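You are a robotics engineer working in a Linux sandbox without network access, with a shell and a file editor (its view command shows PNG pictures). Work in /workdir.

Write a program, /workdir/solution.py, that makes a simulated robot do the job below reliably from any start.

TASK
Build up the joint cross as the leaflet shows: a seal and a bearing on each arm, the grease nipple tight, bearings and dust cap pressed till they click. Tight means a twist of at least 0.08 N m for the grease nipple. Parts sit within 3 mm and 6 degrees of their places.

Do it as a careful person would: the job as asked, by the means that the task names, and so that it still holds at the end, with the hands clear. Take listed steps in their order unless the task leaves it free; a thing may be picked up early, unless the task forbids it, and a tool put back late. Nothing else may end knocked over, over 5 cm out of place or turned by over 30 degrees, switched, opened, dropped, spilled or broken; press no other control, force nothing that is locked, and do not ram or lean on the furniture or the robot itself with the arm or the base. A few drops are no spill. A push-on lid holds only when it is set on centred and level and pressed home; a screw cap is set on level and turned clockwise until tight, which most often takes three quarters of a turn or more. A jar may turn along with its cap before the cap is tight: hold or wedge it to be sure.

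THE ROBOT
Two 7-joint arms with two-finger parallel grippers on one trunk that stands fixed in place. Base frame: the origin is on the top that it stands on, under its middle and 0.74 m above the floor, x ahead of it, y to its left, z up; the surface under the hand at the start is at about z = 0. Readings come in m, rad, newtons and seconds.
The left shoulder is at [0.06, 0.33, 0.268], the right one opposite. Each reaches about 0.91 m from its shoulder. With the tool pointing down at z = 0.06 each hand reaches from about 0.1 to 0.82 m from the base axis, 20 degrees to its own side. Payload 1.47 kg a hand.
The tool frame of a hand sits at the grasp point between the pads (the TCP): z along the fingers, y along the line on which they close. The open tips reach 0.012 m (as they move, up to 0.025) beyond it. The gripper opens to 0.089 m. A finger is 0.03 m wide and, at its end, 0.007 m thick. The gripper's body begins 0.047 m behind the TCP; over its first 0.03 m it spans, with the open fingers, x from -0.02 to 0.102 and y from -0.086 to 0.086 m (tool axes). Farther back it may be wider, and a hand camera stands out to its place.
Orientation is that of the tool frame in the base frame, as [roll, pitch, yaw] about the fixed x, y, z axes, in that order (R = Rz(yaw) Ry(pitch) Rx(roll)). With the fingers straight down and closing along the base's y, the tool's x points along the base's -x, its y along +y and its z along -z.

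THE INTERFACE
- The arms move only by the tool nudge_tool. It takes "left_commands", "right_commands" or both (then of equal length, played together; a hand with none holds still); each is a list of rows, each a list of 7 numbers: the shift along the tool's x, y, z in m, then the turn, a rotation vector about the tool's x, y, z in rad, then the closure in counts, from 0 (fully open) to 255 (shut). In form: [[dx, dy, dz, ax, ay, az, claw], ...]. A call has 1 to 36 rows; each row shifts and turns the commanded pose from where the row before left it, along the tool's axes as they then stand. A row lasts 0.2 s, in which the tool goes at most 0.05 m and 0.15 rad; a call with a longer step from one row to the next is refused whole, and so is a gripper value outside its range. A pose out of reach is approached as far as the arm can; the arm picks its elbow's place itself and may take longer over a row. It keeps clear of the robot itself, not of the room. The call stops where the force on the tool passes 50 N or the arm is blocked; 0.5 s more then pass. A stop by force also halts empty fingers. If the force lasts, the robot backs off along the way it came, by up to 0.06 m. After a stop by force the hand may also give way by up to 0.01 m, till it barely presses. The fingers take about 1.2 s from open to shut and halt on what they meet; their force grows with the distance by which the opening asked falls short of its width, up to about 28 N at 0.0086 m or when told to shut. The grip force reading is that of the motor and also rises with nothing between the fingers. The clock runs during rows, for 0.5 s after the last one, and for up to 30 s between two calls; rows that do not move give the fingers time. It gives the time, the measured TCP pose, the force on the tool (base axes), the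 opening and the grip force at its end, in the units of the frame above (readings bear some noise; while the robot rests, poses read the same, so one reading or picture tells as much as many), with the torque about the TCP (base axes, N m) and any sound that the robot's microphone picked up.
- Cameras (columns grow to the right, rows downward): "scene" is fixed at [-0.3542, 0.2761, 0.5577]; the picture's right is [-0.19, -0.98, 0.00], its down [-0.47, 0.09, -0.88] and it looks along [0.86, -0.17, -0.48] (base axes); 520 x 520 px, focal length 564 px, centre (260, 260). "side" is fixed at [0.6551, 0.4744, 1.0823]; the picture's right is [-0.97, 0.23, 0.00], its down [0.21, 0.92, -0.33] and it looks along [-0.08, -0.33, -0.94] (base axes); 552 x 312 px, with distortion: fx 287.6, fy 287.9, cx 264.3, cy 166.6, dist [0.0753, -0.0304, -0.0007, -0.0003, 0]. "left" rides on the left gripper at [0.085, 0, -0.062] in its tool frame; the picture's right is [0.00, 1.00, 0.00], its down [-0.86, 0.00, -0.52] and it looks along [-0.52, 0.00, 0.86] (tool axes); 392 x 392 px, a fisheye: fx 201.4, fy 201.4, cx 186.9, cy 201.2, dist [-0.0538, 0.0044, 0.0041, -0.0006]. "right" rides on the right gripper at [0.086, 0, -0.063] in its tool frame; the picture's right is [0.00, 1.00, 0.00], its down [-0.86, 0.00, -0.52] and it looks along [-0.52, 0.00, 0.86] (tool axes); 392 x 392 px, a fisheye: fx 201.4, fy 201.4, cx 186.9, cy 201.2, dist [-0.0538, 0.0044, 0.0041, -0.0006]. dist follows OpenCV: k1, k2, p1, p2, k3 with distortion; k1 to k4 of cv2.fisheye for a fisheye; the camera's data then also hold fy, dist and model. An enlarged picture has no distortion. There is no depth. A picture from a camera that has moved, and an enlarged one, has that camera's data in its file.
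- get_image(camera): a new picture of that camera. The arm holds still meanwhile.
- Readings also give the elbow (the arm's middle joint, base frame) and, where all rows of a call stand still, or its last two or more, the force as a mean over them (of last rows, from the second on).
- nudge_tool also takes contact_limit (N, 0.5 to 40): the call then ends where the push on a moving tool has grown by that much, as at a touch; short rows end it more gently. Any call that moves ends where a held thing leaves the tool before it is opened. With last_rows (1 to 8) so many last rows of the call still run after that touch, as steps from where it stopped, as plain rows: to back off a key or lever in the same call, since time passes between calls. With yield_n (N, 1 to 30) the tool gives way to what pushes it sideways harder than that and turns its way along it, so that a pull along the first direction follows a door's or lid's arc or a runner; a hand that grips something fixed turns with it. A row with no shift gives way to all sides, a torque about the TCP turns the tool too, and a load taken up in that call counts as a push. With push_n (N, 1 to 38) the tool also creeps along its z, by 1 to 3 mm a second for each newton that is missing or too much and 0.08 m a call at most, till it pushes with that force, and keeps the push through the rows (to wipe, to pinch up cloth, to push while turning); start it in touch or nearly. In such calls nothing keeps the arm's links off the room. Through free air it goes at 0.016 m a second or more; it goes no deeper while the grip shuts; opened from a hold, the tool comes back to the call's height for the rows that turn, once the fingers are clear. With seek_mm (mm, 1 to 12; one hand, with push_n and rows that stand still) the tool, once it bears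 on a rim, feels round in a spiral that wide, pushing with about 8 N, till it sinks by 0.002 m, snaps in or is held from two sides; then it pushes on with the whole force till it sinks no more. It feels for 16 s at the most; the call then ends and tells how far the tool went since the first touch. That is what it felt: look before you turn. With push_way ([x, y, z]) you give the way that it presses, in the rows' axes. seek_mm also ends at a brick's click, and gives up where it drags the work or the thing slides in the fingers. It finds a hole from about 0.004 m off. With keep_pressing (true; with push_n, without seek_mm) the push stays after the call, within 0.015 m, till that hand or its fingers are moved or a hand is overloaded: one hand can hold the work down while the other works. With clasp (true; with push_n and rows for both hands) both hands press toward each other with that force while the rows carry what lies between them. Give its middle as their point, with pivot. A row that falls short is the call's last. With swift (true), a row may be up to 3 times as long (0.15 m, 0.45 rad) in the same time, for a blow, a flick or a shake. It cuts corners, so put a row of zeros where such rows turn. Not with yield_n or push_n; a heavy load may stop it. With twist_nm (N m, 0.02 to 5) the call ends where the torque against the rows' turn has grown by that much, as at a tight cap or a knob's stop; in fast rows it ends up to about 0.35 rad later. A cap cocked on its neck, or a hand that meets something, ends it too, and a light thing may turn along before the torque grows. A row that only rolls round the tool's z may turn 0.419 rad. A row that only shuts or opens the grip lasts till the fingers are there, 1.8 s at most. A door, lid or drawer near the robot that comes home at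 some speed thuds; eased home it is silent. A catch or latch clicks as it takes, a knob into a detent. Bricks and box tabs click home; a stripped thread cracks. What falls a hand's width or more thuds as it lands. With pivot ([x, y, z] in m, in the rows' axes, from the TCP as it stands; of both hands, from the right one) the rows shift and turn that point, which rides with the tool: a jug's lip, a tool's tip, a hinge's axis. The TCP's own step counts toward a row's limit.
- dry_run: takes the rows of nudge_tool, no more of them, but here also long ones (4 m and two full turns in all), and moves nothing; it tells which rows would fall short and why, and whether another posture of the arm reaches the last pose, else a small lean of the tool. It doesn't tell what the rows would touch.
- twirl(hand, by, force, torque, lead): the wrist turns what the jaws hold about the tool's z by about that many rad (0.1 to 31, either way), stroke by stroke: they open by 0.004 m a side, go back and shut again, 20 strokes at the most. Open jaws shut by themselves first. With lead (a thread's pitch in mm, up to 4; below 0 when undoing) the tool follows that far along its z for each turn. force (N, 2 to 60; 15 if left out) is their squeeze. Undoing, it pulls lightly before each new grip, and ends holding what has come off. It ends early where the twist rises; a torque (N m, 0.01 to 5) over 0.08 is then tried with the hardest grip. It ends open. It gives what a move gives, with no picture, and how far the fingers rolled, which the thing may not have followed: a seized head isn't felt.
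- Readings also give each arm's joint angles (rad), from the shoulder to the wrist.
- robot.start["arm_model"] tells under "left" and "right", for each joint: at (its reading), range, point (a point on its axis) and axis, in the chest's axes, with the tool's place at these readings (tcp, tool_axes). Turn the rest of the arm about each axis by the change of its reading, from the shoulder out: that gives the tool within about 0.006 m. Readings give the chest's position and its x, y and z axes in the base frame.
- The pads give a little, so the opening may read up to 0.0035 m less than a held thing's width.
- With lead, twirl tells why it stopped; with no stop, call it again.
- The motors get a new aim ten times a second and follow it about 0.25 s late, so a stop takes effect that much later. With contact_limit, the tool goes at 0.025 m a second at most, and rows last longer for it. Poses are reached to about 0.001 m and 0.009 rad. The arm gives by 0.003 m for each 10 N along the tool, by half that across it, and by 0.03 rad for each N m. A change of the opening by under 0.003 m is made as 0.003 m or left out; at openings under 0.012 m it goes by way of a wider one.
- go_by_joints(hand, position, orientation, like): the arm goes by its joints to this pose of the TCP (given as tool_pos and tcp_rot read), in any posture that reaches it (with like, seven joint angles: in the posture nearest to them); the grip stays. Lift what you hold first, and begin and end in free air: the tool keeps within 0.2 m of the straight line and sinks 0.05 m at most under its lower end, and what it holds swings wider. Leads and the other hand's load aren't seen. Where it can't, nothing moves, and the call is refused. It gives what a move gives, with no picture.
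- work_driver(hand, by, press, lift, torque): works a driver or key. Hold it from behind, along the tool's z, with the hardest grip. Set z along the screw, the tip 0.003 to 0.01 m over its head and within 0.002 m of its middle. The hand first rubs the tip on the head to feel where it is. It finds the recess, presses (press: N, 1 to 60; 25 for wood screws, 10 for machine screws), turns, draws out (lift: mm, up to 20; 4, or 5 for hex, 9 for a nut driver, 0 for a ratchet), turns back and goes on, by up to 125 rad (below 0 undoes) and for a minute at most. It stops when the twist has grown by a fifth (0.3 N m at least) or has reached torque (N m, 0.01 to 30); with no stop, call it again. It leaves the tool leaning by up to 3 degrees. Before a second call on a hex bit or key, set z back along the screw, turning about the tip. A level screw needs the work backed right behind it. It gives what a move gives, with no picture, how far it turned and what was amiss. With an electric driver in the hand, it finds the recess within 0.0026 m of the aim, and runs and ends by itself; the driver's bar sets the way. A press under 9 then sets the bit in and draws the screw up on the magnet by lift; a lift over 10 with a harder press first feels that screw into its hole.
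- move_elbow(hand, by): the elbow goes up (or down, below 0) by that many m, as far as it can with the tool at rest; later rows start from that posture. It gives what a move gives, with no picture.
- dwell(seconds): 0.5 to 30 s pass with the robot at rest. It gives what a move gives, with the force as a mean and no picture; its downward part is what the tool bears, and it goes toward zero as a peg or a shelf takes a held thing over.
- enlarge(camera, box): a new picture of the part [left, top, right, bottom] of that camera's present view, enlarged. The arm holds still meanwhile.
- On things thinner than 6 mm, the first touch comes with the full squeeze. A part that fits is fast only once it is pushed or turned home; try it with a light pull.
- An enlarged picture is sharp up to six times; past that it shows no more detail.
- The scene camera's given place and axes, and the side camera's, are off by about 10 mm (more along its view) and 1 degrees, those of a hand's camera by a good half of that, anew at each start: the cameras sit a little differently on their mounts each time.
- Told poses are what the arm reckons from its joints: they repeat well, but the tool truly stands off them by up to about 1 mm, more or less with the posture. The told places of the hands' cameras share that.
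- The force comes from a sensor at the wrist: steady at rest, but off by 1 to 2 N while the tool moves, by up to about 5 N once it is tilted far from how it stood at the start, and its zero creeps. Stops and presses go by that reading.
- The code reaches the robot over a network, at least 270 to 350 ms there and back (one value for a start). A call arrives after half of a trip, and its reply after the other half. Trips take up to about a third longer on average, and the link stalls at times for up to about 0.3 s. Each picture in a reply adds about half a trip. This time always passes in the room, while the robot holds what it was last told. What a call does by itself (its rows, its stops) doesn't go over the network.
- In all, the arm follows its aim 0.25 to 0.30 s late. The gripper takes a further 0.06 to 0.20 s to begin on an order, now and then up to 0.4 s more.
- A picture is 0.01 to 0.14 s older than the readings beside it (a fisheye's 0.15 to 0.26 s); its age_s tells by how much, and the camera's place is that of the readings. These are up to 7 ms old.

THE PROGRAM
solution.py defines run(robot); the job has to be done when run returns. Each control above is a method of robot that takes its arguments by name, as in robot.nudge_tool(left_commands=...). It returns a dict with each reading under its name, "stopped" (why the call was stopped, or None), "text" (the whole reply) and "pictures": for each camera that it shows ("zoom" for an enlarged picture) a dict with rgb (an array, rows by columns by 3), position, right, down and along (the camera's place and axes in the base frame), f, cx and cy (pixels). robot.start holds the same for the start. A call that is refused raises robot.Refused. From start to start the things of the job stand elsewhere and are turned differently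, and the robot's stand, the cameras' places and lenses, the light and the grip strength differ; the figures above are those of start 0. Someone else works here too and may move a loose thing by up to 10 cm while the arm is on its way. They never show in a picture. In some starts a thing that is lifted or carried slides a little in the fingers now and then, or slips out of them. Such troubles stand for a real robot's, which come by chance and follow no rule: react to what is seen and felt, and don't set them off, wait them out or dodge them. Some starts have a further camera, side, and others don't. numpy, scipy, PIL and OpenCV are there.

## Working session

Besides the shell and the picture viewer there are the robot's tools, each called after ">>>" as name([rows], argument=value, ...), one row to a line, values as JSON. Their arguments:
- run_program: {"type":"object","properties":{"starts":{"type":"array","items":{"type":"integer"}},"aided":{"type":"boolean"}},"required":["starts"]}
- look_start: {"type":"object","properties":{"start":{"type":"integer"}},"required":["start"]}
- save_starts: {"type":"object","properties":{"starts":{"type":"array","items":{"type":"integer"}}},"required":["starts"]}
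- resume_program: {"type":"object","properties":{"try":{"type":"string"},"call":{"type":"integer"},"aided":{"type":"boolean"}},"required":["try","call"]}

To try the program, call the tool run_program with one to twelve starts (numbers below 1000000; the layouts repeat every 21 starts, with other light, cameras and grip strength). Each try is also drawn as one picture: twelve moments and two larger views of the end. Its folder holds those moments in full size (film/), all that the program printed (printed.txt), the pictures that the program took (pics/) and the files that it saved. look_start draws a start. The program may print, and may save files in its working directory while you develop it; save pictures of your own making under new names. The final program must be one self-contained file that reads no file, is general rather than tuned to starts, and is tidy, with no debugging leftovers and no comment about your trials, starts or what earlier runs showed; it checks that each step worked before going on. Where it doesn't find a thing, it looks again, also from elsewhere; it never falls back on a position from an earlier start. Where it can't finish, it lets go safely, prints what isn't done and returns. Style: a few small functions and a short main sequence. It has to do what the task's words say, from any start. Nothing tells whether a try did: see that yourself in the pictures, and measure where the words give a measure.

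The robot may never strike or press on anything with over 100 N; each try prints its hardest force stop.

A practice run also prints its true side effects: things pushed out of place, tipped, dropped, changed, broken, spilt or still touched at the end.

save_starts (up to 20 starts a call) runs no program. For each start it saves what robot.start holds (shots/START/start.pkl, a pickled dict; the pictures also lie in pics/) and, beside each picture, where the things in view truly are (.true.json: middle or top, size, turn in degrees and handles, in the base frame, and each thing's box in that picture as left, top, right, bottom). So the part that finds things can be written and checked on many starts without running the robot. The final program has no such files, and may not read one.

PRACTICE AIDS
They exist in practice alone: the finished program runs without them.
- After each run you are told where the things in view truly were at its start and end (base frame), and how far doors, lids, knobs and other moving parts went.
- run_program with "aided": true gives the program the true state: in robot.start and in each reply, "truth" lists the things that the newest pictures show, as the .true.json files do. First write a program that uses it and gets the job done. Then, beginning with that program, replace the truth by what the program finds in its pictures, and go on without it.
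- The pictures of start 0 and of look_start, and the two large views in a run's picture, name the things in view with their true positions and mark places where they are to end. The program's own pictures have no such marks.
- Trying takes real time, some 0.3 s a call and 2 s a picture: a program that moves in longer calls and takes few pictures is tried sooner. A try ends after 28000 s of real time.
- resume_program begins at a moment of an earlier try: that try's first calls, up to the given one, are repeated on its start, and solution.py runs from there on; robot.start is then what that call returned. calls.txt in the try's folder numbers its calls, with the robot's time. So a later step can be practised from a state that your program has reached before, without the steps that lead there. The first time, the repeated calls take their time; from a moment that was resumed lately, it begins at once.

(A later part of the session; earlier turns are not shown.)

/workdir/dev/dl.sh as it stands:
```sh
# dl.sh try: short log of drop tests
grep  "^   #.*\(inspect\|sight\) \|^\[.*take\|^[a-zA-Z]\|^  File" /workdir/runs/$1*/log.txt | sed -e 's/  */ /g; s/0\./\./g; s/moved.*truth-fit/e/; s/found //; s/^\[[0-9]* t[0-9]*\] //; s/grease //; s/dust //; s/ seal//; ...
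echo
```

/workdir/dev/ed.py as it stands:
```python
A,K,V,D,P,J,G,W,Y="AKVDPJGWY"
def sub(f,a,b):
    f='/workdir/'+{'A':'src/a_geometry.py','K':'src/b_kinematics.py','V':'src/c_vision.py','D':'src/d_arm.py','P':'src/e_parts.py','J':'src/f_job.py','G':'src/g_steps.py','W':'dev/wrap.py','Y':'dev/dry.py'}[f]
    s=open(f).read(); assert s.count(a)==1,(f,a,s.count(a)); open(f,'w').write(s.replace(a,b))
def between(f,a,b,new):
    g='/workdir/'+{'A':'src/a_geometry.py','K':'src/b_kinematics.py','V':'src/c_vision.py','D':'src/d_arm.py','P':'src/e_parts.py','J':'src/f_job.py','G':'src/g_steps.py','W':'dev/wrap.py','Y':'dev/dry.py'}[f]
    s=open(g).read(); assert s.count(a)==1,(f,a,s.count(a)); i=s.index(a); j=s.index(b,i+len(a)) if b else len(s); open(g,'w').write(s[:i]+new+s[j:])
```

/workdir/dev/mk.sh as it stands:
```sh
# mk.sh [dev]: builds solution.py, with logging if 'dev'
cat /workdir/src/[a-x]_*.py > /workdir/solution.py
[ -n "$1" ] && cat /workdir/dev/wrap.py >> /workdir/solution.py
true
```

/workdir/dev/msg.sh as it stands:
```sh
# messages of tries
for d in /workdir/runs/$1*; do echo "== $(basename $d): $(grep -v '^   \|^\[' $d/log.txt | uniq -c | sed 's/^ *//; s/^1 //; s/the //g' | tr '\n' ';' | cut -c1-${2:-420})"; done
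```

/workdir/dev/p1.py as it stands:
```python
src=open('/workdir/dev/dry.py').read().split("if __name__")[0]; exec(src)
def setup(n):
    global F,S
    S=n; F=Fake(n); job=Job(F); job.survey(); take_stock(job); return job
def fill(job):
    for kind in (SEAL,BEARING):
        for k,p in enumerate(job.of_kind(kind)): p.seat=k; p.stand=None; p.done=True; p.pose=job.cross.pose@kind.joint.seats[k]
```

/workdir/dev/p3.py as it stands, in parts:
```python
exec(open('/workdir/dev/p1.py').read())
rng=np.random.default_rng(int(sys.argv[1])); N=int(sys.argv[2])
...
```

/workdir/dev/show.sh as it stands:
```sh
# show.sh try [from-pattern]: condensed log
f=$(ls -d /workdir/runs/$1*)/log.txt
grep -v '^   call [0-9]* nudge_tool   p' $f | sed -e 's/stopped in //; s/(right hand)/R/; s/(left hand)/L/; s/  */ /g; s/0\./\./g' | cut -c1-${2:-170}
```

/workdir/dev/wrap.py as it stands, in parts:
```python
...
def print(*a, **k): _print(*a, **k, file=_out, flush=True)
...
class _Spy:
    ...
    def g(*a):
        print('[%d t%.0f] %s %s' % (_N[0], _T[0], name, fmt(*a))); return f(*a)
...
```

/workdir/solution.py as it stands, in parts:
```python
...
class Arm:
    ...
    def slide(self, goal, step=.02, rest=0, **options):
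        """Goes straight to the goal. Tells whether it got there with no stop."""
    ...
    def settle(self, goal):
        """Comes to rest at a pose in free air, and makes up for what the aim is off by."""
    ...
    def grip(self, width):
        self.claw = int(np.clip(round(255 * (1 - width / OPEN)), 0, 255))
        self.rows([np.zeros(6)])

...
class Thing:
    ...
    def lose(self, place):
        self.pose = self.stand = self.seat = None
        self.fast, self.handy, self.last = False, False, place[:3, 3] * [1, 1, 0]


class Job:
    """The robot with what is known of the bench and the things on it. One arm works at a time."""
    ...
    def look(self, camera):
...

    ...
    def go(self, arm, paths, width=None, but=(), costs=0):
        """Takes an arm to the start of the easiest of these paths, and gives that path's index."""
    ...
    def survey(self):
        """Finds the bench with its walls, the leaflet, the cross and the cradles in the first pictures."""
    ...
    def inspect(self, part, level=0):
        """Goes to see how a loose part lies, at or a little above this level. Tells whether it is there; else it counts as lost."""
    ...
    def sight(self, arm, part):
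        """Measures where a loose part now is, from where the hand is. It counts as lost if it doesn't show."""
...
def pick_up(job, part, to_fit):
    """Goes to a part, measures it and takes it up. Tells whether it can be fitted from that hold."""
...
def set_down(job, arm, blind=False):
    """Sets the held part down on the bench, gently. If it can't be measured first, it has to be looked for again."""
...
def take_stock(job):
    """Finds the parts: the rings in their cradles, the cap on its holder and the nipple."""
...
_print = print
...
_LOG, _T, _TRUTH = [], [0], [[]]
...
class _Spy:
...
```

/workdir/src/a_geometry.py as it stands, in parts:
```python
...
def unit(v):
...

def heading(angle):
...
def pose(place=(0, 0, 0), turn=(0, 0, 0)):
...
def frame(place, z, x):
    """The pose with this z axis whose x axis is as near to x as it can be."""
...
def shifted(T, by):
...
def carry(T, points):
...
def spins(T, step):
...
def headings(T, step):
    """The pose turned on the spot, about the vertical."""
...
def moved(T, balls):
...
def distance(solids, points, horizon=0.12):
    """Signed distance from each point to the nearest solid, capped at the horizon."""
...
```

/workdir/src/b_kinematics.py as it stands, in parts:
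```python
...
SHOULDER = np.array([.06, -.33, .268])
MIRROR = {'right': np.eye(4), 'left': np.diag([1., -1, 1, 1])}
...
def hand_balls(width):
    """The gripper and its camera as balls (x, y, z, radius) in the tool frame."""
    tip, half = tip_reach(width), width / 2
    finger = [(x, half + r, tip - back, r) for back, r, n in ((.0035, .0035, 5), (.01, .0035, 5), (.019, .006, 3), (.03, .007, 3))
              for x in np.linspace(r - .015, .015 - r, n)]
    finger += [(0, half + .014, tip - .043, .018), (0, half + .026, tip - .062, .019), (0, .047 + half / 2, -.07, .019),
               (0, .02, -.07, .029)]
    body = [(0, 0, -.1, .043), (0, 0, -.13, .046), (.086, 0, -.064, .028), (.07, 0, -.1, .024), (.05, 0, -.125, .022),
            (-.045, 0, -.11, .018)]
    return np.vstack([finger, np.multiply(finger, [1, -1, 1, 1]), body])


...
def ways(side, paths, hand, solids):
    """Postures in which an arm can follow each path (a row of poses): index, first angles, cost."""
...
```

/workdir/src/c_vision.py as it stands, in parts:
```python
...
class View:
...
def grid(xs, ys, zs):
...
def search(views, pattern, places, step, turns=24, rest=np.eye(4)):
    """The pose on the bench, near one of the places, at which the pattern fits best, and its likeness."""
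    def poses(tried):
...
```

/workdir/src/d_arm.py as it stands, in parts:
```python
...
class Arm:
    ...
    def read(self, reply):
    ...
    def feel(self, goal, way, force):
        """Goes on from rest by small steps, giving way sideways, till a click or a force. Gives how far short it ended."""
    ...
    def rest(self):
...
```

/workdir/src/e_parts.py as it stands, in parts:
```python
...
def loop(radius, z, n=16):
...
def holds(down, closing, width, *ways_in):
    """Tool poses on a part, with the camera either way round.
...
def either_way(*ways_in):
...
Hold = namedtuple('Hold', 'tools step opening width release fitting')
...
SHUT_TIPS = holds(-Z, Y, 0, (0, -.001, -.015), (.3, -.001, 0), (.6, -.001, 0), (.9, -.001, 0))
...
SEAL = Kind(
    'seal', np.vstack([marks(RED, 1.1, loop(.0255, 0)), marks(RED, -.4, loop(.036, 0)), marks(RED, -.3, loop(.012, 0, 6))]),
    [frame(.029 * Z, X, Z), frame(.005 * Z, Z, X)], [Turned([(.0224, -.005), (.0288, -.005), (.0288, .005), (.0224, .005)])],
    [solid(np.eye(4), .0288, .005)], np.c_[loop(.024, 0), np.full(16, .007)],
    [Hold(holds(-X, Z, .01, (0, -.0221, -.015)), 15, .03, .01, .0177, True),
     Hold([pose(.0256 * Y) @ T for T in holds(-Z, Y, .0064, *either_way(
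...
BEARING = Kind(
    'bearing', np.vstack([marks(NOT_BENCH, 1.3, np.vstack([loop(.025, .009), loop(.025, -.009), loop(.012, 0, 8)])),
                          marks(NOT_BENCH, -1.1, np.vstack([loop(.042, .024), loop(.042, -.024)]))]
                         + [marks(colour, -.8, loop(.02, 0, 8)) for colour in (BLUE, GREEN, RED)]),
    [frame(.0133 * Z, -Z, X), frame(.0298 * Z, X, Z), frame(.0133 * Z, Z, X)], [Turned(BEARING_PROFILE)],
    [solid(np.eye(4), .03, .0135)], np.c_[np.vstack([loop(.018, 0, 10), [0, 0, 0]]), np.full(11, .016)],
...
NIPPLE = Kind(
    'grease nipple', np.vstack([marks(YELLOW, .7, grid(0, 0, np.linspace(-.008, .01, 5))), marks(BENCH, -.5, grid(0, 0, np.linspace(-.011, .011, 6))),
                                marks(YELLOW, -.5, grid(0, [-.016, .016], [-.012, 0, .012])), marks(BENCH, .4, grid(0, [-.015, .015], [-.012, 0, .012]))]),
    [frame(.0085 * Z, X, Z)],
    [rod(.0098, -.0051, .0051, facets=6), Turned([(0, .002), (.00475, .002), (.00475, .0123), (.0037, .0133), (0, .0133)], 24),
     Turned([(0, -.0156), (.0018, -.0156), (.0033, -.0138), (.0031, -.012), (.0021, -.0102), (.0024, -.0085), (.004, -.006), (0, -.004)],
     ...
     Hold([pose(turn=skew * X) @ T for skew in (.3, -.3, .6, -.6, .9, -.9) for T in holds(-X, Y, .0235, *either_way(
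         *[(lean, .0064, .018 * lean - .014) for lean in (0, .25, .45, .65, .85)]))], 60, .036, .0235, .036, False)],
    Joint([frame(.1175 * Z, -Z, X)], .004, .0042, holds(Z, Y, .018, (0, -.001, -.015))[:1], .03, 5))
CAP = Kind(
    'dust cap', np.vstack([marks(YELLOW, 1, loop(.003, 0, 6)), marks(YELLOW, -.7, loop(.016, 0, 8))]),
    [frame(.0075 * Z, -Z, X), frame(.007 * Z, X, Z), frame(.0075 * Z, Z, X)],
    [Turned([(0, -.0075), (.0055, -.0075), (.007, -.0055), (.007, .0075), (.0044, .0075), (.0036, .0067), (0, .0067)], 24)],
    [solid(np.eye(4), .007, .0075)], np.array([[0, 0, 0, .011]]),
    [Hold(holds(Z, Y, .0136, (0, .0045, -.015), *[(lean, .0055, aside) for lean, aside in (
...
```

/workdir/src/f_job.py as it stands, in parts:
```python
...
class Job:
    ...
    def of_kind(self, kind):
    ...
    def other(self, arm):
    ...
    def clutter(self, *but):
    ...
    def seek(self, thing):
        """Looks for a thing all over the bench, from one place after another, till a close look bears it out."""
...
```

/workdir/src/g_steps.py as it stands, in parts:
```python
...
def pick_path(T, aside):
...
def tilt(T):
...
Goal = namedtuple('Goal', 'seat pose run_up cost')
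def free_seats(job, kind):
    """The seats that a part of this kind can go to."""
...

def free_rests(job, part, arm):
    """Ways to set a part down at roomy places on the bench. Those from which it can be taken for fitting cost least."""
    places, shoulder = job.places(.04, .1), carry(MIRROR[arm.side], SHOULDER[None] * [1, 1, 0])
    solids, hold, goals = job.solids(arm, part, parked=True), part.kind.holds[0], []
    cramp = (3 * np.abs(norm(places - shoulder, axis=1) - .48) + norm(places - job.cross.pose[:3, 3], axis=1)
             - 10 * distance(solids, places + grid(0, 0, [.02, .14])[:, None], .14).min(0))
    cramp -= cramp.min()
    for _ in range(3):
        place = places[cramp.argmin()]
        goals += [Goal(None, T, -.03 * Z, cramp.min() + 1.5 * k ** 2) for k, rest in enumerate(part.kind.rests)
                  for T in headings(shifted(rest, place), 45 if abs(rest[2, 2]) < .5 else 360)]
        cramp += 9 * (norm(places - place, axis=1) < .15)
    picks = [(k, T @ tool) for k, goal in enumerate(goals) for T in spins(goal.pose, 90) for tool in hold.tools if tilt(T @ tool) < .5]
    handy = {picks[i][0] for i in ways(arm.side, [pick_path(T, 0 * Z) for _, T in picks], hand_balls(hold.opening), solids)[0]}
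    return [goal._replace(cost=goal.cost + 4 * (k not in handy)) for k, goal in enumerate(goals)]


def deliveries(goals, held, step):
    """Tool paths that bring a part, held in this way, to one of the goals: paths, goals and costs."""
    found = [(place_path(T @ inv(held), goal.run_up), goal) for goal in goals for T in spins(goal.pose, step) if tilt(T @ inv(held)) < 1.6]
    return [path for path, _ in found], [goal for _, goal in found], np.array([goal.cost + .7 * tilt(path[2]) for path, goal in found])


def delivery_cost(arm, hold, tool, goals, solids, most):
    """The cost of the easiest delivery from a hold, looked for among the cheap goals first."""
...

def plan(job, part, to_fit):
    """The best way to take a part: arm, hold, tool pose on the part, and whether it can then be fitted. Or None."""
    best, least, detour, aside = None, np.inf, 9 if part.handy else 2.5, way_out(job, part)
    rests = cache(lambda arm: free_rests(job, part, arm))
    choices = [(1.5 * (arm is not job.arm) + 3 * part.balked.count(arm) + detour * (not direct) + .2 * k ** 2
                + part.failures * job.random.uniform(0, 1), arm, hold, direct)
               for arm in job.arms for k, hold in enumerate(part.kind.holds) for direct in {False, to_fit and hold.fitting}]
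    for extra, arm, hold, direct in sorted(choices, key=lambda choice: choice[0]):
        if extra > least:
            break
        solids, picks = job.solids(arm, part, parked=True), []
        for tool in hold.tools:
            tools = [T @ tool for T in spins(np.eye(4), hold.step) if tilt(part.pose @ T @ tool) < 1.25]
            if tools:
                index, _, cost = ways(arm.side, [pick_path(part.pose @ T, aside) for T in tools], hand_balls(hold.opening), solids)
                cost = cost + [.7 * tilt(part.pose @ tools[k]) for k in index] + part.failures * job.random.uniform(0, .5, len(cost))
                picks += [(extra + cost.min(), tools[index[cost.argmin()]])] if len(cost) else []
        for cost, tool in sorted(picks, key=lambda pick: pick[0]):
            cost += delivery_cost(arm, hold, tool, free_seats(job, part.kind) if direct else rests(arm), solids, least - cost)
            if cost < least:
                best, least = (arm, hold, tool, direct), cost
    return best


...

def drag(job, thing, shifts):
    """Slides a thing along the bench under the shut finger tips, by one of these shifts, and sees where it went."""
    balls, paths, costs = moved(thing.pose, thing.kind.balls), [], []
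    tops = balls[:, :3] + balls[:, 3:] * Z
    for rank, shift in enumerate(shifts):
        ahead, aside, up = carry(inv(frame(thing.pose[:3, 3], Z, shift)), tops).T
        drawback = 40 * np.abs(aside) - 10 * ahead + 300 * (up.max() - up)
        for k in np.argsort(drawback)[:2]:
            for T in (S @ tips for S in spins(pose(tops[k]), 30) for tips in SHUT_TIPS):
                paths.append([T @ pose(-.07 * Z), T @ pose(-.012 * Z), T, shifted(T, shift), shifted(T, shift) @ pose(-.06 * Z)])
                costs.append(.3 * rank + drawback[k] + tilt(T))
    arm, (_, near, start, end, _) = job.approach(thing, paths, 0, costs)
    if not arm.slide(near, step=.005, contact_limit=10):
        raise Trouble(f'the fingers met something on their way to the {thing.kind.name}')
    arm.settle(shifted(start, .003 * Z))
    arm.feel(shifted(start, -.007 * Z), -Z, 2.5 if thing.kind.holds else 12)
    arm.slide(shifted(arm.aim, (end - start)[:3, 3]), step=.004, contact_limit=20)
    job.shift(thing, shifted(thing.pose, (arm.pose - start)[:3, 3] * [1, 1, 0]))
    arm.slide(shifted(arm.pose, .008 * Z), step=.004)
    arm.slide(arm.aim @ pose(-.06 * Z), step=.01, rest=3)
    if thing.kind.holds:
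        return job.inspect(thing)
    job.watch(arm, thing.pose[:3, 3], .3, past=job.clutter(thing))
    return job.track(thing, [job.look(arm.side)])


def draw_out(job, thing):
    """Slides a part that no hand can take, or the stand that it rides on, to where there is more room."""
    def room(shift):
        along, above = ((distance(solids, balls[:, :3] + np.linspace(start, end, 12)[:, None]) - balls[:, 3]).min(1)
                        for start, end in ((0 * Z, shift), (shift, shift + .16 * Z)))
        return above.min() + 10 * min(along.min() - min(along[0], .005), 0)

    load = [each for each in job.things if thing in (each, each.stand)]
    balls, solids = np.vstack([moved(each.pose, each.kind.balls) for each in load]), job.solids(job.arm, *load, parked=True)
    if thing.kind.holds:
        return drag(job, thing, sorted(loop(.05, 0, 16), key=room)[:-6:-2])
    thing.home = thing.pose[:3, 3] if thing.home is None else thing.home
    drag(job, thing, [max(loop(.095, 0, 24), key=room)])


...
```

```bash
cd /workdir && export OMP_NUM_THREADS=1 && python3 - <<'E'
exec(open('dev/ed.py').read())
sub(P,"""         *[(lean, .0064, .018 * lean - .014) for lean in (0, .25, .45, .65, .85)]))], 60, .036, .0235, .036, False)],
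""","""         *[(lean, .0064, .018 * lean - .014) for lean in (0, .25, .45, .65, .85)]))], 60, .036, .0235, .036, False),
     Hold(holds(-X, Y, .0197, (1.15, .0068, -.0008))[:1], 60, .03, .0197, .03, True)],
""")
between(G,"def free_rests(","def deliveries","")
sub(G,"def plan(job, part, to_fit):",'''def pick_costs(arm, hold, tools, solids, aside=0 * Z):
    """The cost of taking a part with each of these tool poses."""
    costs, upright = np.full(len(tools), np.inf), np.array([k for k, T in enumerate(tools) if tilt(T) < 1.25], int)
    if len(upright):
        index, _, cost = ways(arm.side, [pick_path(tools[k], aside) for k in upright], hand_balls(hold.opening), solids)
        np.minimum.at(costs, upright[index], cost)
    return costs + [.7 * tilt(T) for T in tools]


def fitting_costs(job, part, places, most=6.):
    """Roughly what it costs to take a part from each of these poses and fit it."""
    costs, seats = np.full(len(places), most), free_seats(job, part.kind)
    for extra, arm in ((0, job.arm), (1.5, job.other(job.arm))):
        solids = job.solids(arm, part, parked=True)
        for hold, tool in ((hold, tool) for hold in part.kind.holds if hold.fitting for tool in hold.tools):
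            left = np.nonzero(costs == most)[0]
            picks = pick_costs(arm, hold, [T @ tool for k in left for T in spins(places[k], 60)], solids).reshape(-1, 6).min(1)
            if np.isfinite(picks).any():
                costs[left] = np.minimum(extra + picks + delivery_cost(arm, hold, tool, seats, solids, most), most)
    return costs


def free_rests(job, part, arm):
    """Ways to set a part down at roomy places on the bench, from which it can best be fitted."""
    places, shoulder, goals = job.places(.04, .1), carry(MIRROR[arm.side], SHOULDER[None] * [1, 1, 0]), []
    cramp = (3 * np.abs(norm(places - shoulder, axis=1) - .48) + norm(places - job.cross.pose[:3, 3], axis=1)
             - 10 * distance(job.solids(arm, part, parked=True), places + grid(0, 0, [.02, .14])[:, None], .14).min(0))
    for _ in range(3):
        place = places[cramp.argmin()]
        goals += [Goal(None, T, -.03 * Z, cramp.min() + 1.5 * k ** 2) for k, rest in enumerate(part.kind.rests)
                  for T in headings(shifted(rest, place), 45 if abs(rest[2, 2]) < .5 else 360)]
        cramp += 9 * (norm(places - place, axis=1) < .15)
    costs = fitting_costs(job, part, [goal.pose for goal in goals]) + [goal.cost for goal in goals]
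    return [goal._replace(cost=cost) for goal, cost in zip(goals, costs - costs.min())]


def plan(job, part, to_fit):''')
between(G,"            tools = [T @ tool for T in spins(np.eye(4), hold.step) if tilt(part.pose @ T @ tool) < 1.25]","        for cost, tool in sorted(picks","""            tools = [T @ tool for T in spins(np.eye(4), hold.step)]
            costs = pick_costs(arm, hold, part.pose @ tools, solids, aside) + part.failures * job.random.uniform(0, .5, len(tools))
            picks += [(extra + costs.min(), tools[costs.argmin()])] if costs.min() < least else []
""")
between(G,"def drag(job","    arm, (_, near, start, end, _)",'''def purchases(thing, way):
    """Spots where the finger tips can slide a thing this way, with their drawbacks: on top of a stand, or behind a part."""
    balls, middle = moved(thing.pose, thing.kind.balls), thing.pose[:3, 3]
    if thing.kind.holds:
        low = max((balls[:, 2] - balls[:, 3]).min(), 0) + .002
        spots = np.r_[middle[:2], low] - np.outer(np.arange(0, .08, .003), way)
        return [(spots[np.argmax((cdist(spots[:, :2], balls[:, :2]) - balls[:, 3]).min(1) > .015)], 0)]
    ahead, aside, _ = carry(inv(frame(middle, Z, way)), balls[:, :3]).T
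    return sorted(zip(balls[:, :3], 40 * np.abs(aside) - 10 * ahead), key=lambda item: item[1])[:2]


def drag(job, thing, shifts):
    """Slides a thing along the bench with the shut finger tips, by one of these shifts, and sees where it went."""
    paths, costs = [], []
    for rank, shift in enumerate(shifts):
        for spot, drawback in purchases(thing, unit(shift)):
            for T in (S @ tips for S in spins(pose(spot), 30) for tips in SHUT_TIPS):
                paths.append([T @ pose(-.07 * Z), shifted(T, .02 * Z), T, shifted(T, shift), shifted(T, shift) @ pose(-.06 * Z)])
                costs.append(.2 * rank + drawback + tilt(T))
''')
sub(G,"""    arm.feel(shifted(start, -.007 * Z), -Z, 2.5 if thing.kind.holds else 12)
""","""    if thing.kind.holds:
        arm.feel(start, -Z, 2)
    else:
        arm.feel(shifted(start, -.008 * Z), -Z, 16)
""")
sub(G,"sorted(loop(.05, 0, 16), key=room)[:-6:-2]","sorted(loop(.06, 0, 16), key=room)[:-10:-1]")
E
cat > dev/p2.py <<'E'
exec(open('/workdir/dev/p1.py').read())
job=setup(43); fill(job); n=job.of_kind(NIPPLE)[0]; job.seek(n); n.handy=True; n.pose=frame([.243,.249,.0085],heading(np.radians(-45)),Z)
for a in job.arms:
    t=time.time(); g=free_rests(job,n,a); print(a.side,[tuple(x.pose[:2,3].round(2)) for x in g[::8]],np.round([x.cost for x in g],1),time.time()-t)
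t=time.time(); c=plan(job,n,True); print(c and (c[0].side,[h is c[1] for h in NIPPLE.holds].index(True),c[3],round(np.degrees(tilt(n.pose@c[2])))),time.time()-t)
job=setup(17)
for k in (SEAL,BEARING,CAP):
    t=time.time(); g=free_rests(job,job.of_kind(k)[0],job.arm); print(k.name,np.round([x.cost for x in g],1),time.time()-t)
E
python3 dev/p2.py | sed 's/np.float64//g; s/  */ /g'
```

```text
right [((0.24), (0.25)), ((0.24), (-0.19)), ((-0.04), (0.17))] [2.8 2.8 2.8 2.8 1.2 0. 0.2 2.8 3.1 3.1 3.1 3.1 3.1 3.1 3.1 3.1 3.2 3.2 3.2 3.2 3.2 3.2 3.2 3.2] 0.23795032501220703
left [((0.24), (-0.19)), ((0.08), (-0.15)), ((0.56), (0.29))] [2.9 2.9 2.9 2.9 2.9 2.9 2.9 2.9 3.2 3.2 3.2 3.2 3.2 3.2 3.2 3.2 0. 3.5 3.5 3.5 3.5 3.5 0.5 0.6] 0.2607760429382324
('right', 1, False, 0) 2.588240146636963
seal [0. 0. 0. 0. 0. 0. 0. 0. 7. 0.2 0.2 0.2 0.2 0.2 0.2 0.2 0.2 7.1 0.6 0.6 0.6 0.6 0.6 0.6 0.6 0.6 7.6] 0.23279333114624023
bearing [ 0. 0.1 0.1 0.1 0.1 0.1 0.2 0.1 0.1 10.6 0.2 0.3 0.3 0.3 0.3 0.3 0.3 0.3 0.3 10.8 0.9 0.9 1.3 0.7 0.7 0.9 0.7 0.7 0.7 11.2] 0.8387012481689453
dust cap [ 0. 3.7 4.3 3.6 2.9 2.9 2.9 2.9 2.9 11.9 0.2 3.1 3.1 3.1 3.1 3.4 3.1 3.1 3.1 12. 0.6 3.6 3.6 4.1 3.7 3.5 3.6 3.5 3.5 12.5] 0.7492313385009766
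```

```bash
cd /workdir && export OMP_NUM_THREADS=1 && (timeout 550 python3 dev/dry.py 43 62 55 > /tmp/d1.txt 2>&1 &) ; timeout 550 python3 dev/dry.py 17 3 14 2>&1 | uniq -c | cut -c1-300; sleep 30; uniq -c /tmp/d1.txt | cut -c1-300; sh dev/mk.sh dev
```

```text
      1 17 t18 calls 402 low 0.035 Ls0/0>0 Ls0/0>0 Ls0/15>0 Ls0/30>0 Lb0/0>0 Lb0/0>0 Lb0/15>0 Lb1/40>0 Lb0/0>0 Lg0/5>84 twirl36 Ld0/22>22
      1 the right arm cannot make way
      1 3 t46 calls 436 low 0.035 Rg2/0>0 Rs0/0>0 Rs0/14>0 Rs0/30>0 Ls0/0>0 Lb0/0>0 Lb0/0>0 Lb0/0>15 Lb0/22>27 Lg0/5>84 twirl36 Ld0/22>22
      1 14 t19 calls 409 low 0.037 Rs0/15>0 Rs0/0>0 Rs0/0>14 Rs0/0>15 Rb0/22>27 Rb0/0>0 Rb0/0>30 Rb0/0>30 Rg0/5>84 twirl36 Rd0/0>0
      1 43 t29 calls 566 low 0.031 Lg3/25>25 Ls1/29>41 Ls0/0>0 Ls1/29>29 Ls0/0>0 Ls0/15>0 Ls0/30>29 Rb0/30>0 Lb0/52>45 Lb0/15>0 Lb0/37>37 Lg3/37>37 Lg4/65>24 twirl14 Ld0/22>22
      1 62 t18 calls 416 low 0.025 Ls0/0>0 Ls0/30>0 Ls0/15 OUT>0 Ls0/0>0 Lb0/0>0 Lb0/14>0 Lb0/0>0 Lb0/0>0 Lg3/14>14 Lg0/5>84 twirl36 Ld0/22>22
      1 55 t20 calls 439 low 0.030 Rg1/11>11 Rs0/15>0 Rs0/15>15 Rs0/0>30 Rs0/0>60 Rb0/27>27 Rb0/0>0 Rb0/0>15 Rb0/0>15 Rg0/5>84 twirl36 Rd0/22>22
```

>>> run_program(starts=[43,64], aided=true)

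```text
start 43: the program ran to its end; ended at 1274 s after 709 calls; force stops 0; side effects: none; picture: runs/031_start43/film.png
truly, at the start (base frame, m): red seal middle [0.555, 0.19, 0.037], turned 174.0 degrees; red seal middle [0.456, 0.201, 0.037], turned 174.0 degrees; red seal middle [0.806, -0.019, 0.037], turned 175.0 degrees; red seal middle [0.706, -0.01, 0.037], turned 175.0 degrees; needle bearing middle [0.547, 0.116, 0.038], turned 174.0 degrees; needle bearing middle [0.448, 0.127, 0.038], turned 174.0 degrees; needle bearing middle [0.799, -0.094, 0.038], turned 175.0 degrees; needle bearing middle [0.7, -0.085, 0.038], turned 175.0 degrees; grease nipple middle [0.18, 0.023, 0.009], turned 39.0 degrees; yellow dust cap middle [0.047, 0.11, 0.034], turned -67.0 degrees; leaflet middle [0.531, -0.037, 0.08], turned -86.0 degrees; bearing cradle middle [0.501, 0.156, 0.008], turned 174.0 degrees
truly, at the end (base frame, m): red seal middle [0.234, 0.009, 0.077], turned 135.0 degrees; red seal middle [0.234, 0.081, 0.077], turned 45.0 degrees; red seal middle [0.306, 0.081, 0.078], turned -45.0 degrees; red seal middle [0.306, 0.009, 0.078], turned -135.0 degrees; needle bearing middle [0.22, 0.095, 0.078], turned 45.0 degrees; needle bearing middle [0.22, -0.005, 0.078], turned 135.0 degrees; needle bearing middle [0.32, 0.095, 0.078], turned -45.0 degrees; needle bearing middle [0.32, -0.005, 0.078], turned -135.0 degrees; grease nipple middle [0.058, 0.045, 0.009], turned 88.0 degrees; yellow dust cap middle [0.047, 0.11, 0.034], turned -67.0 degrees

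start 64: the program ran to its end; ended at 1209 s after 683 calls; force stops 0; side effects: none; picture: runs/031_start64/film.png
truly, at the start (base frame, m): red seal middle [0.555, 0.19, 0.037], turned 174.0 degrees; red seal middle [0.456, 0.201, 0.037], turned 174.0 degrees; red seal middle [0.806, -0.019, 0.037], turned 175.0 degrees; red seal middle [0.706, -0.01, 0.037], turned 175.0 degrees; needle bearing middle [0.547, 0.116, 0.038], turned 174.0 degrees; needle bearing middle [0.448, 0.127, 0.038], turned 174.0 degrees; needle bearing middle [0.799, -0.094, 0.038], turned 175.0 degrees; needle bearing middle [0.7, -0.085, 0.038], turned 175.0 degrees; grease nipple middle [0.18, 0.023, 0.009], turned 39.0 degrees; yellow dust cap middle [0.047, 0.11, 0.034], turned -67.0 degrees; leaflet middle [0.531, -0.037, 0.08], turned -86.0 degrees; bearing cradle middle [0.501, 0.156, 0.008], turned 174.0 degrees
truly, at the end (base frame, m): red seal middle [0.234, 0.009, 0.078], turned -45.0 degrees; red seal middle [0.234, 0.081, 0.078], turned 45.0 degrees; red seal middle [0.306, 0.081, 0.077], turned -45.0 degrees; red seal middle [0.306, 0.009, 0.077], turned -135.0 degrees; needle bearing middle [0.22, 0.095, 0.078], turned 45.0 degrees; needle bearing middle [0.22, -0.005, 0.078], turned 135.0 degrees; needle bearing middle [0.32, 0.095, 0.078], turned -45.0 degrees; needle bearing middle [0.32, -0.005, 0.078], turned -135.0 degrees; grease nipple middle [0.184, 0.023, 0.009], turned 38.0 degrees; yellow dust cap middle [0.047, 0.11, 0.034], turned -67.0 degrees
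```

```bash
cd /workdir && sh dev/msg.sh 031 900; for s in 43 64; do sh dev/show.sh 031_start$s 190 | grep -v "track\|spot \|calibrate\|mount \[\|recover" | grep -i "nipple\|stopped\|finds no\|left the" | sed 's/moved.*truth-fit/e/; s/grease //' | cut -c1-130 | head -22; done
```

```text
== 031_start43: right arm was stopped on its way;2 left arm finds no way;6 no hand can get at grease nipple;Stopped: grease nipple could not be fitted;Not done: 1 x grease nipple;Not done: 1 x dust cap;END calls 709 t 1273.8 cpu 101;
== 031_start64: grease nipple cannot be carried on;2 no hand can get at grease nipple;left arm was stopped on its way;4 no hand can get at grease nipple;Stopped: grease nipple could not be fitted;Not done: 1 x grease nipple;Not done: 1 x dust cap;END calls 683 t 1208.9 cpu 98;
 #1 inspect nipple found .85 at [.179 .0231 .0084] e [ 1. -.1 .6]
 #2 sight nipple found .82 at [.1794 .0228 .0085] e [.6 .2 .5]
[42 t83] take right nipple hold 3 tilt 25 aside .00
 call 50 go_by_joints stopped R: the held thing left the {'stopped (right hand)': 'the held thing left the tool; the commanded pos
the right arm was stopped on its way
 #9 inspect nipple found .80 at [.0567 .0445 .0078] e [1.3 .5 1.2]
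the left arm finds no way
the left arm finds no way
[618 t1102] mount ==== nipple
 #80 inspect nipple found .72 at [.0567 .0449 .008 ] e [1.3 .1 1. ]
[627 t1112] drag nipple at [.0567 .0449 .0085] by [.06 . . ]
no hand can get at the nipple
[629 t1122] mount ==== nipple
 #85 inspect nipple found .82 at [.0569 .0448 .0087] e [1.1 .2 .3]
[637 t1131] drag nipple at [.0569 .0448 .0085] by [.06 . . ]
no hand can get at the nipple
[639 t1140] mount ==== nipple
 #90 inspect nipple found .68 at [.0565 .0447 .0082] e [1.5 .3 .8]
[647 t1149] drag nipple at [.0565 .0447 .0085] by [.06 . . ]
no hand can get at the nipple
[649 t1159] mount ==== nipple
 #95 inspect nipple found .75 at [.0563 .0446 .0073] e [1.7 .4 1.7]
 #1 inspect nipple found .83 at [.1794 .0236 .0083] e [ .6 -.6 .7]
 #2 sight nipple found .87 at [.1792 .0234 .0085] e [ .8 -.4 .5]
[43 t85] take right nipple hold 3 tilt 25 aside .00
 call 47 nudge_tool row 2 R: the held thing left the t p [.1738 .0255 .042 ] F [-.9, -.2, 1.5] w .0
the nipple cannot be carried on
 #5 inspect nipple found .80 at [.1836 .0236 .0083] e [ .4 -.6 .7]
 #6 inspect nipple found .82 at [.1839 .0236 .0081] e [ .1 -.6 .9]
[69 t129] drag nipple at [.1839 .0236 .0085] by [-.0554 -.023 . ]
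no hand can get at the nipple
 #7 inspect nipple found .80 at [.1837 .0235 .0084] e [ .3 -.5 .6]
[80 t149] drag nipple at [.1837 .0235 .0085] by [-.0554 .023 . ]
no hand can get at the nipple
 call 224 go_by_joints stopped L: the held thing left the {'stopped (left hand)': 'the held thing left the tool; the commanded pos
the left arm was stopped on its way
[612 t1071] mount ==== nipple
 #75 inspect nipple found .71 at [.1835 .0239 .0084] e [ .5 -.9 .6]
[622 t1084] drag nipple at [.1835 .0239 .0085] by [-.0554 .023 . ]
no hand can get at the nipple
[624 t1094] mount ==== nipple
 #76 inspect nipple found .79 at [.1836 .0235 .0085] e [ .4 -.5 .5]
[632 t1104] drag nipple at [.1836 .0235 .0085] by [-.0554 .023 . ]
no hand can get at the nipple
```

```bash
cd /workdir && grep -h -A1 "take .* nipple hold 3" runs/0[23]*/log.txt | grep -v "^--" | sed 's/  */ /g' | cut -c1-70 | paste - - | head; cat > dev/x_skew.py <<'E'


def run(robot):
    robot = _Spy(robot); job = Job(robot); job.survey(); take_stock(job)
    n = job.of_kind(NIPPLE)[0]; pick_up(job, n, False); set_down(job, job.arm); arm = job.arm
    out = open('x.txt', 'w')
    def true():
        job.look(arm.side); t = [t for t in _TRUTH[0] if t['name'] == 'grease nipple']
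        return t[0] if t else None
    for skew, lean, aside in VARIANTS:
        try:
            if n.pose is None: job.seek(n)
            hold = Hold([pose(turn=skew * X) @ T for T in holds(-X, Y, .0235, (lean, .0064, aside))], 60, .036, .0235, .036, False)
            tools = [T @ t for t in hold.tools for T in spins(np.eye(4), 60) if tilt(n.pose @ T @ t) < abs(lean) + .1]
            k = job.go(arm, [pick_path(n.pose @ t, 0 * Z) for t in tools], .036, but=[n]); arm.grip(.036); arm.rest(); job.sight(arm, n)
            P0 = n.pose; above, _, there, _, lifted = pick_path(n.pose @ tools[k], 0 * Z); t0 = true()
            arm.settle(above); arm.slide(there, step=.005, rest=2, contact_limit=10); arm.grip(0); w1 = arm.width; t1 = true()
            arm.slide(lifted, step=.008, rest=2); w2 = arm.width
            arm.slide(shifted(lifted, .06 * X), step=.03); arm.slide(lifted, step=.03); w3 = arm.width; t3 = true()
            arm.slide(shifted(there, .001 * Z), step=.008, rest=2); arm.grip(.036); arm.slide(above, step=.01)
            f = lambda t: t and (int(t['yaw'] - t0['yaw']), (1000 * (np.array(t['centre']) - t0['centre'])).round().tolist())
            _print(skew, lean, aside, 'w', w1, w2, w3, f(t1), f(t3), file=out, flush=True)
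            job.inspect(n)
        except Trouble as e: _print(skew, lean, aside, e, file=out, flush=True); n.lose(P0)
VARIANTS = [(s, l, a) for l, a in ((0, -.015), (.45, -.0059), (-.45, .0059), (0, -.025)) for s in (.3, .55, .9)]
E
sh dev/mk.sh dev; cat dev/x_skew.py >> solution.py
```

```text
[42 t92] take right grease nipple hold 3 tilt 25 aside 0.00	 call 44 nudge_tool p [0.1756 0.025 0.032 ] F [-2.1, 0.5, 2.5] w 0.035
[387 t679] take left grease nipple hold 3 tilt 25 aside 0.00	 call 389 nudge_tool p [ 0.1094 -0.2289 0.0316] F [-0.8, 0.6, 0.1] w 0
[43 t88] take right grease nipple hold 3 tilt 25 aside 0.00	 call 45 nudge_tool p [0.1756 0.025 0.0322] F [-1.9, -0.9, 2.5] w 0.03
[982 t1892] take left grease nipple hold 3 tilt 14 aside 0.06	 call 986 nudge_tool p [0.0336 0.0769 0.0308] F [0.6, -0.1, -0.7] w 0.
[42 t83] take right grease nipple hold 3 tilt 25 aside 0.00	 call 44 nudge_tool p [0.1751 0.0241 0.0324] F [-1.6, -1.2, 2.1] w 0.0
[42 t83] take right grease nipple hold 3 tilt 25 aside 0.00	 call 46 nudge_tool p [0.1753 0.0249 0.0321] F [-2.5, -0.1, 2.9] w 0.0
[43 t85] take right grease nipple hold 3 tilt 25 aside 0.00	 call 45 nudge_tool p [0.1754 0.0247 0.0325] F [-2.6, -0.2, 2.4] w 0.0
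```

>>> run_program(starts=[73], aided=true)

```text
start 73: the program ran to its end; ended at 632 s after 369 calls; force stops 0; side effects: none; picture: runs/032_start73/film.png
truly, at the start (base frame, m): red seal middle [0.384, -0.082, 0.037], turned -19.0 degrees; red seal middle [0.478, -0.115, 0.037], turned -19.0 degrees; red seal middle [0.157, -0.055, 0.037], turned 26.0 degrees; red seal middle [0.246, -0.011, 0.037], turned 26.0 degrees; needle bearing middle [0.408, -0.011, 0.038], turned -19.0 degrees; needle bearing middle [0.503, -0.044, 0.038], turned -19.0 degrees; needle bearing middle [0.124, 0.013, 0.038], turned 26.0 degrees; needle bearing middle [0.214, 0.057, 0.038], turned 26.0 degrees; grease nipple middle [0.605, 0.056, 0.009], turned 32.0 degrees; yellow dust cap middle [0.886, -0.038, 0.034], turned 108.0 degrees; leaflet middle [0.608, 0.24, 0.133], turned 2.0 degrees; bearing cradle middle [0.184, 0.003, 0.008], turned 26.0 degrees; bearing cradle middle [0.444, -0.061, 0.008], turned -19.0 degrees
truly, at the end (base frame, m): red seal middle [0.384, -0.082, 0.037], turned -19.0 degrees; red seal middle [0.478, -0.115, 0.037], turned -19.0 degrees; red seal middle [0.157, -0.055, 0.037], turned 26.0 degrees; red seal middle [0.246, -0.011, 0.037], turned 26.0 degrees; needle bearing middle [0.408, -0.011, 0.038], turned -19.0 degrees; needle bearing middle [0.503, -0.044, 0.038], turned -19.0 degrees; needle bearing middle [0.124, 0.013, 0.038], turned 26.0 degrees; needle bearing middle [0.214, 0.057, 0.038], turned 26.0 degrees; grease nipple middle [0.555, -0.281, 0.009], turned 81.0 degrees; yellow dust cap middle [0.886, -0.038, 0.034], turned 108.0 degrees; bearing cradle middle [0.444, -0.061, 0.008], turned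 -19.0 degrees; nipple holder middle [0.864, -0.046, 0.017], turned 18.0 degrees; leaflet middle [0.608, 0.24, 0.133], turned 2.0 degrees
```

```bash
cd /workdir && cat runs/032*/x.txt; tail -3 runs/032*/printed.txt
```

```text
0.3 0 -0.015 w 0.0215 0.0215 0.0215 (0, [0.0, 0.0, 0.0]) (0, [0.0, 0.0, 70.0])
0.55 0 -0.015 w 0.0223 0.0223 0.0223 (-1, [0.0, 0.0, 0.0]) (-1, [0.0, 0.0, 69.0])
0.9 0 -0.015 w 0.0223 0.0223 0.0223 (16, [-1.0, 1.0, 0.0]) (16, [-2.0, 1.0, 70.0])
0.3 0.45 -0.0059 w 0.0188 0.018 0.018 (9, [1.0, 2.0, 0.0]) (11, [-1.0, 2.0, 66.0])
0.55 0.45 -0.0059 w 0.0223 0.0223 0.0223 (-1, [0.0, 0.0, 0.0]) (-1, [-1.0, 0.0, 69.0])
0.9 0.45 -0.0059 w 0.0223 0.0223 0.0223 (15, [0.0, 1.0, 0.0]) (15, [-1.0, 1.0, 70.0])
0.3 -0.45 0.0059 w 0.0188 0.018 0.018 (11, [2.0, -1.0, 0.0]) (13, [2.0, -1.0, 67.0])
0.55 -0.45 0.0059 w 0.0223 0.0223 0.0223 (0, [0.0, 0.0, 0.0]) (0, [0.0, 0.0, 69.0])
0.9 -0.45 0.0059 w 0.0229 0.0229 0.0229 (11, [1.0, 1.0, 0.0]) (11, [2.0, 0.0, 69.0])
0.3 0 -0.025 w 0.022 0.0215 0.0215 (0, [0.0, 0.0, 0.0]) (0, [0.0, 1.0, 70.0])
0.55 0 -0.025 w 0.0223 0.0223 0.0223 (0, [0.0, 1.0, 0.0]) (0, [0.0, 1.0, 70.0])
0.9 0 -0.025 w 0.0229 0.0229 0.0229 (9, [-1.0, 0.0, 0.0]) (9, [-1.0, 0.0, 70.0])
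```

```bash
cd /workdir && python3 - <<'E'
import glob,re,numpy as np,collections
d=collections.defaultdict(list)
for f in sorted(glob.glob('runs/02[3-9]*/log.txt')+glob.glob('runs/03*/log.txt')):
    L=open(f).read().split('\n')
    for i,l in enumerate(L[:-1]):
        m=re.match(r'\[.*take \w+ (.*) hold (\d)',l)
        if m:
            F=re.search(r'F \[(.*)\]',L[i+1])
            if F: d[m[1]+m[2]].append(round(float(np.linalg.norm(eval(F[1]))),1))
for k,v in d.items(): print(k,len(v),'median',np.median(v),sorted(v)[-10:])
E
```

```text
grease nipple2 30 median 0.5 [0.9, 1.2, 1.2, 1.4, 1.8, 1.8, 1.8, 1.9, 2.0, 2.1]
seal0 139 median 0.5 [1.0, 1.0, 1.2, 1.2, 1.3, 1.4, 1.6, 1.6, 2.0, 2.1]
bearing0 178 median 0.6 [1.3, 1.3, 1.3, 1.4, 1.4, 1.4, 1.4, 1.4, 1.5, 1.7]
grease nipple0 47 median 0.5 [1.0, 1.2, 1.3, 1.4, 1.5, 1.5, 1.5, 1.6, 1.6, 1.8]
dust cap0 58 median 1.0 [1.8, 1.9, 2.0, 2.0, 2.1, 2.3, 2.7, 2.9, 3.1, 3.2]
bearing1 4 median 1.5 [0.5, 1.0, 2.0, 3.3]
seal1 51 median 1.4 [3.4, 3.5, 4.0, 4.1, 4.1, 4.2, 4.4, 5.1, 5.3, 7.0]
grease nipple1 18 median 1.75 [1.7, 1.8, 1.8, 1.8, 1.9, 1.9, 2.0, 2.0, 2.1, 2.1]
dust cap1 1 median 0.4 [0.4]
grease nipple3 7 median 3.3 [0.9, 1.0, 2.9, 3.3, 3.3, 3.5, 3.8]
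```

```bash
cd /workdir && export OMP_NUM_THREADS=1 && python3 - <<'E'
exec(open('dev/ed.py').read())
sub(K,"    finger += [(0, half + .014,","    finger += [(x, half + y, tip - .0015, .0015) for x in (-.0135, .0135) for y in (.0015, .0055)]\n    finger += [(0, half + .014,")
between(P,"     Hold([pose(turn=skew * X)","     Hold(holds(-X, Y, .0197, (1.15","""     Hold([pose(turn=skew * X) @ T for skew in (.35, -.35, .57, -.57, .8, -.8) for T in holds(
         -X, Y, .0225, (0, .0064, -.0045), (0, .0064, -.015), (0, .0064, -.0255), *either_way(
             (.25, .0064, -.018), (.25, .0064, -.004), (.45, .0064, -.008), (.45, .0064, -.002), (.65, .0064, -.002), (.85, .0064, 0)))],
          60, .034, .022, .034, False),
""")
E
cat > dev/p2.py <<'E'
exec(open('/workdir/dev/p1.py').read())
for s,P,full in ((43,frame([.180,.023,.0085],heading(np.radians(-51)),Z),0),(43,frame([.1838,.0236,.0085],heading(np.radians(-52)),Z),0),(43,frame([.0567,.0449,.0085],heading(0),Z),1),(62,None,1),(55,frame([.6361,-.1864,.0085],[.54,-.84,0],Z),1)):
    job=setup(s); n=job.of_kind(NIPPLE)[0]; job.seek(n)
    if s==43: job.cross.pose=frame([.27,.045,0],Z,min(loop(1,0,4),key=lambda v:norm(v-job.cross.pose[:3,0])))
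    if full: fill(job)
    if P is not None: n.pose=P
    t=time.time(); c=plan(job,n,bool(full))
    if not c: print(s,None); continue
    T=n.pose@c[2]; hb=hand_balls(c[1].opening); m=carry(T,hb[:,:3]); 
    print(s,(c[0].side,[h is c[1] for h in NIPPLE.holds].index(True),c[3],T[:3,2].round(2),'skew %.2f'%np.arcsin(c[2][2,1]),'gap %.4f'%(distance(job.clutter(n),m)-hb[:,3]).min()),round(time.time()-t,1))
E
python3 dev/p2.py; (timeout 500 python3 dev/dry.py 0 2 4 6 7 8 9 10 11 > /tmp/d1.txt 2>&1 &) ; timeout 500 python3 dev/dry.py 12 13 14 16 17 18 19 62 43 5 2>&1 | uniq -c | cut -c1-200; sleep 5; uniq -c /tmp/d1.txt | cut -c1-200
```

```text
43 ('right', 3, False, array([ 0.41, -0.14, -0.9 ]), 'skew -0.57', 'gap 0.0008') 2.3
43 None
43 None
62 ('left', 3, False, array([ 0.06, -0.24, -0.97]), 'skew -0.80', 'gap 0.0067') 3.0
55 ('right', 3, False, array([-0.  ,  0.25, -0.97]), 'skew -0.57', 'gap 0.0053') 1.7
      1 12 t37 calls 405 low 0.043 Rs0/15>0 Rs0/0>0 Rs0/0>14 Rs0/15>14 Rb0/0>0 Rb0/0>0 Rb0/0>29 Rb0/0>30 Rg0/5>84 twirl36 Rd0/0>0
      1 13 t32 calls 438 low 0.031 Rg1/11>11 Rs0/15>0 Rs0/15>15 Rs0/0>29 Ls0/0>29 Lb0/0>0 Lb0/0>15 Lb0/27>27 Rb0/0>15 Rg0/5>84 twirl36 Rd0/0>0
      1 14 t39 calls 408 low 0.037 Rs0/15>0 Rs0/0>0 Rs0/0>14 Rs0/0>15 Rb0/22>27 Rb0/0>0 Rb0/0>30 Rb0/0>30 Rg0/5>84 twirl36 Rd0/0>0
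      1 16 t77 calls 414 low 0.043 Rs0/15>0 Rs0/0>0 Rs0/0>0 Rs0/0>30 Rb0/0>0 Rb0/0>14 Rb0/0>0 Rb0/0>30 Rg2/5>5 Rg0/5>84 twirl36 Rd0/0>0
      1 17 t39 calls 402 low 0.035 Ls0/0>0 Ls0/0>0 Ls0/15>0 Ls0/30>0 Lb0/0>0 Lb0/0>0 Lb0/15>0 Lb1/40>0 Lb0/0>0 Lg0/5>84 twirl36 Ld0/22>22
      1 18 t36 calls 422 low 0.043 Ls0/0>0 Ls0/0>0 Ls0/15>0 Ls0/30>0 Lb0/0>0 Lb0/14>0 Lb0/15>14 Lb1/30>0 Lb0/0>0 Lg2/14>14 Lg0/5>84 twirl36 Ld0/0>0
      1 19 t49 calls 403 low 0.043 Rs0/15>0 Rs0/0>0 Rs0/0>15 Rs0/14>14 Rb0/22>22 Rb0/0>0 Rb0/0>30 Rb0/0>30 Rg0/5>84 twirl36 Rd0/22>22
      1 62 t28 calls 420 low 0.037 Ls0/0>0 Ls0/30>0 Ls0/15 OUT>0 Ls0/0>0 Lb0/0>0 Lb0/14>0 Lb0/0>0 Lb0/0>0 Lg3/14>14 Lg0/5>84 twirl36 Ld0/22>22
      1 43 t52 calls 547 low 0.021 Rg3/25>25 Ls1/29>33 Ls0/0>0 Ls1/29>29 Ls0/0>14 Ls0/15>0 Ls0/30>29 Rb0/30>0 Rb0/0>14 Rb0/0>29 Rb0/27>49 Rg0/5>84 twirl14 Rd0/0>0
      1 5 t15 calls 388 low 0.043 Ls0/0>0 Ls0/0>0 Ls0/15>0 Ls0/45>0 Lb0/0>0 Lb0/0>0 Lb0/15>0 Lb0/37>22 Lg0/5>84 twirl36 Ld0/0>0
      1 0 t28 calls 405 low 0.039 Ls0/0>0 Ls0/0>0 Ls0/15>0 Ls0/30>0 Lb0/0>0 Lb0/15>0 Lb0/15>14 Lb0/37>22 Lg2/5>5 Lg0/5>84 twirl36 Ld0/0>0
      1 2 t29 calls 402 low 0.032 Rg2/0>0 Rs0/0>0 Rs0/0>0 Rs0/30>0 Rs0/45 OUT>0 Rb0/0>0 Rb0/0>0 Rb0/14>0 Rb0/30>15 Rg0/5>84 twirl36 Rd0/0>0
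      1 4 t35 calls 410 low 0.019 Rs0/0>0 Rs0/0>0 Rs0/15>0 Rs0/30>29 Rb0/0>0 Rb0/0>0 Rb0/0>0 Rb0/0>30 Rg3/14>14 Rg0/5>84 twirl36 Rd0/22>22
      1 6 t32 calls 393 low 0.043 Rs0/0>0 Rs0/0>0 Rs0/0>0 Rs0/0>0 Rb0/0>0 Rb0/0>0 Rb0/0>0 Rb0/15>0 Rg0/5>84 twirl36 Rd0/0>0
      1 7 t36 calls 405 low 0.043 Rg2/5>5 Rs0/0>0 Rs0/0>0 Rs0/0>0 Rs0/30>29 Rb0/0>0 Rb0/0>0 Rb0/0>0 Rb0/30>29 Rg0/5>84 twirl36 Rd0/0>0
      1 8 t65 calls 442 low 0.033 Rg2/5>5 Rs0/0>0 Rs0/0>0 Rs0/0>15 Rs0/0>0 Ls0/0>14 Lb0/0>0 Lb0/0>15 Lb0/15>15 Rb0/0>15 Rg0/5>84 twirl36 Rd0/22>22
      1 9 t47 calls 420 low 0.043 Lg2/5>5 Ls0/0>0 Ls0/0>0 Ls0/15>0 Ls0/45>0 Lb0/0>0 Lb0/0>0 Lb0/30>15 Lb1/59>0 Lb0/0>0 Lg0/5>84 twirl36 Ld0/22>22
      1 10 t28 calls 435 low 0.016 Rg1/0>0 Rs0/0>0 Rs0/0>0 Rs0/0>14 Ls0/0>14 Lb0/0>0 Lb0/0>15 Lb0/27>27 Rb0/30>15 Rg0/5>84 twirl36 Rd0/46>46
      1 11 t50 calls 405 low 0.043 Rg1/0>0 Rs0/0>0 Rs0/0>0 Rs0/0>14 Rs0/15>30 Rb0/45>45 Rb0/0>0 Rb0/0>0 Rb0/0>0 Rg0/5>84 twirl36 Rd0/34>34
```

```bash
cd /workdir && export OMP_NUM_THREADS=1 && python3 - <<'E'
exec(open('dev/ed.py').read())
between(P,"     Hold([pose(turn=skew * X)","     Hold(holds(-X, Y, .0197, (1.15","""     Hold([pose(turn=skew * X) @ T for skew in (.35, -.35, .52, -.52, .66, -.66, .8, -.8) for T in holds(
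         -X, Y, .0225, (0, .0064, -.0045), (0, .0064, -.015), (0, .0064, -.0255), *either_way(*[(lean, .0064, aside) for lean, aside in (
             (.25, -.019), (.25, -.004), (.45, -.0085), (.45, -.002), (.55, -.0055), (.65, -.0035), (.85, 0))]))],
          60, .031, .022, .031, False),
""")
E
python3 dev/p2.py
```

```text
43 ('right', 3, False, array([ 0.41, -0.16, -0.9 ]), 'skew -0.52', 'gap 0.0006') 1.8
43 ('right', 3, False, array([ 0.52, -0.06, -0.85]), 'skew 0.80', 'gap 0.0013') 1.7
43 None
62 ('left', 3, False, array([ 0.06, -0.24, -0.97]), 'skew -0.80', 'gap 0.0061') 3.5
55 ('right', 3, False, array([ 0.02,  0.25, -0.97]), 'skew -0.66', 'gap 0.0044') 1.3
```

```bash
cd /workdir && sh dev/mk.sh dev && cp -r src src_bak5
```

```text
(no output)
```

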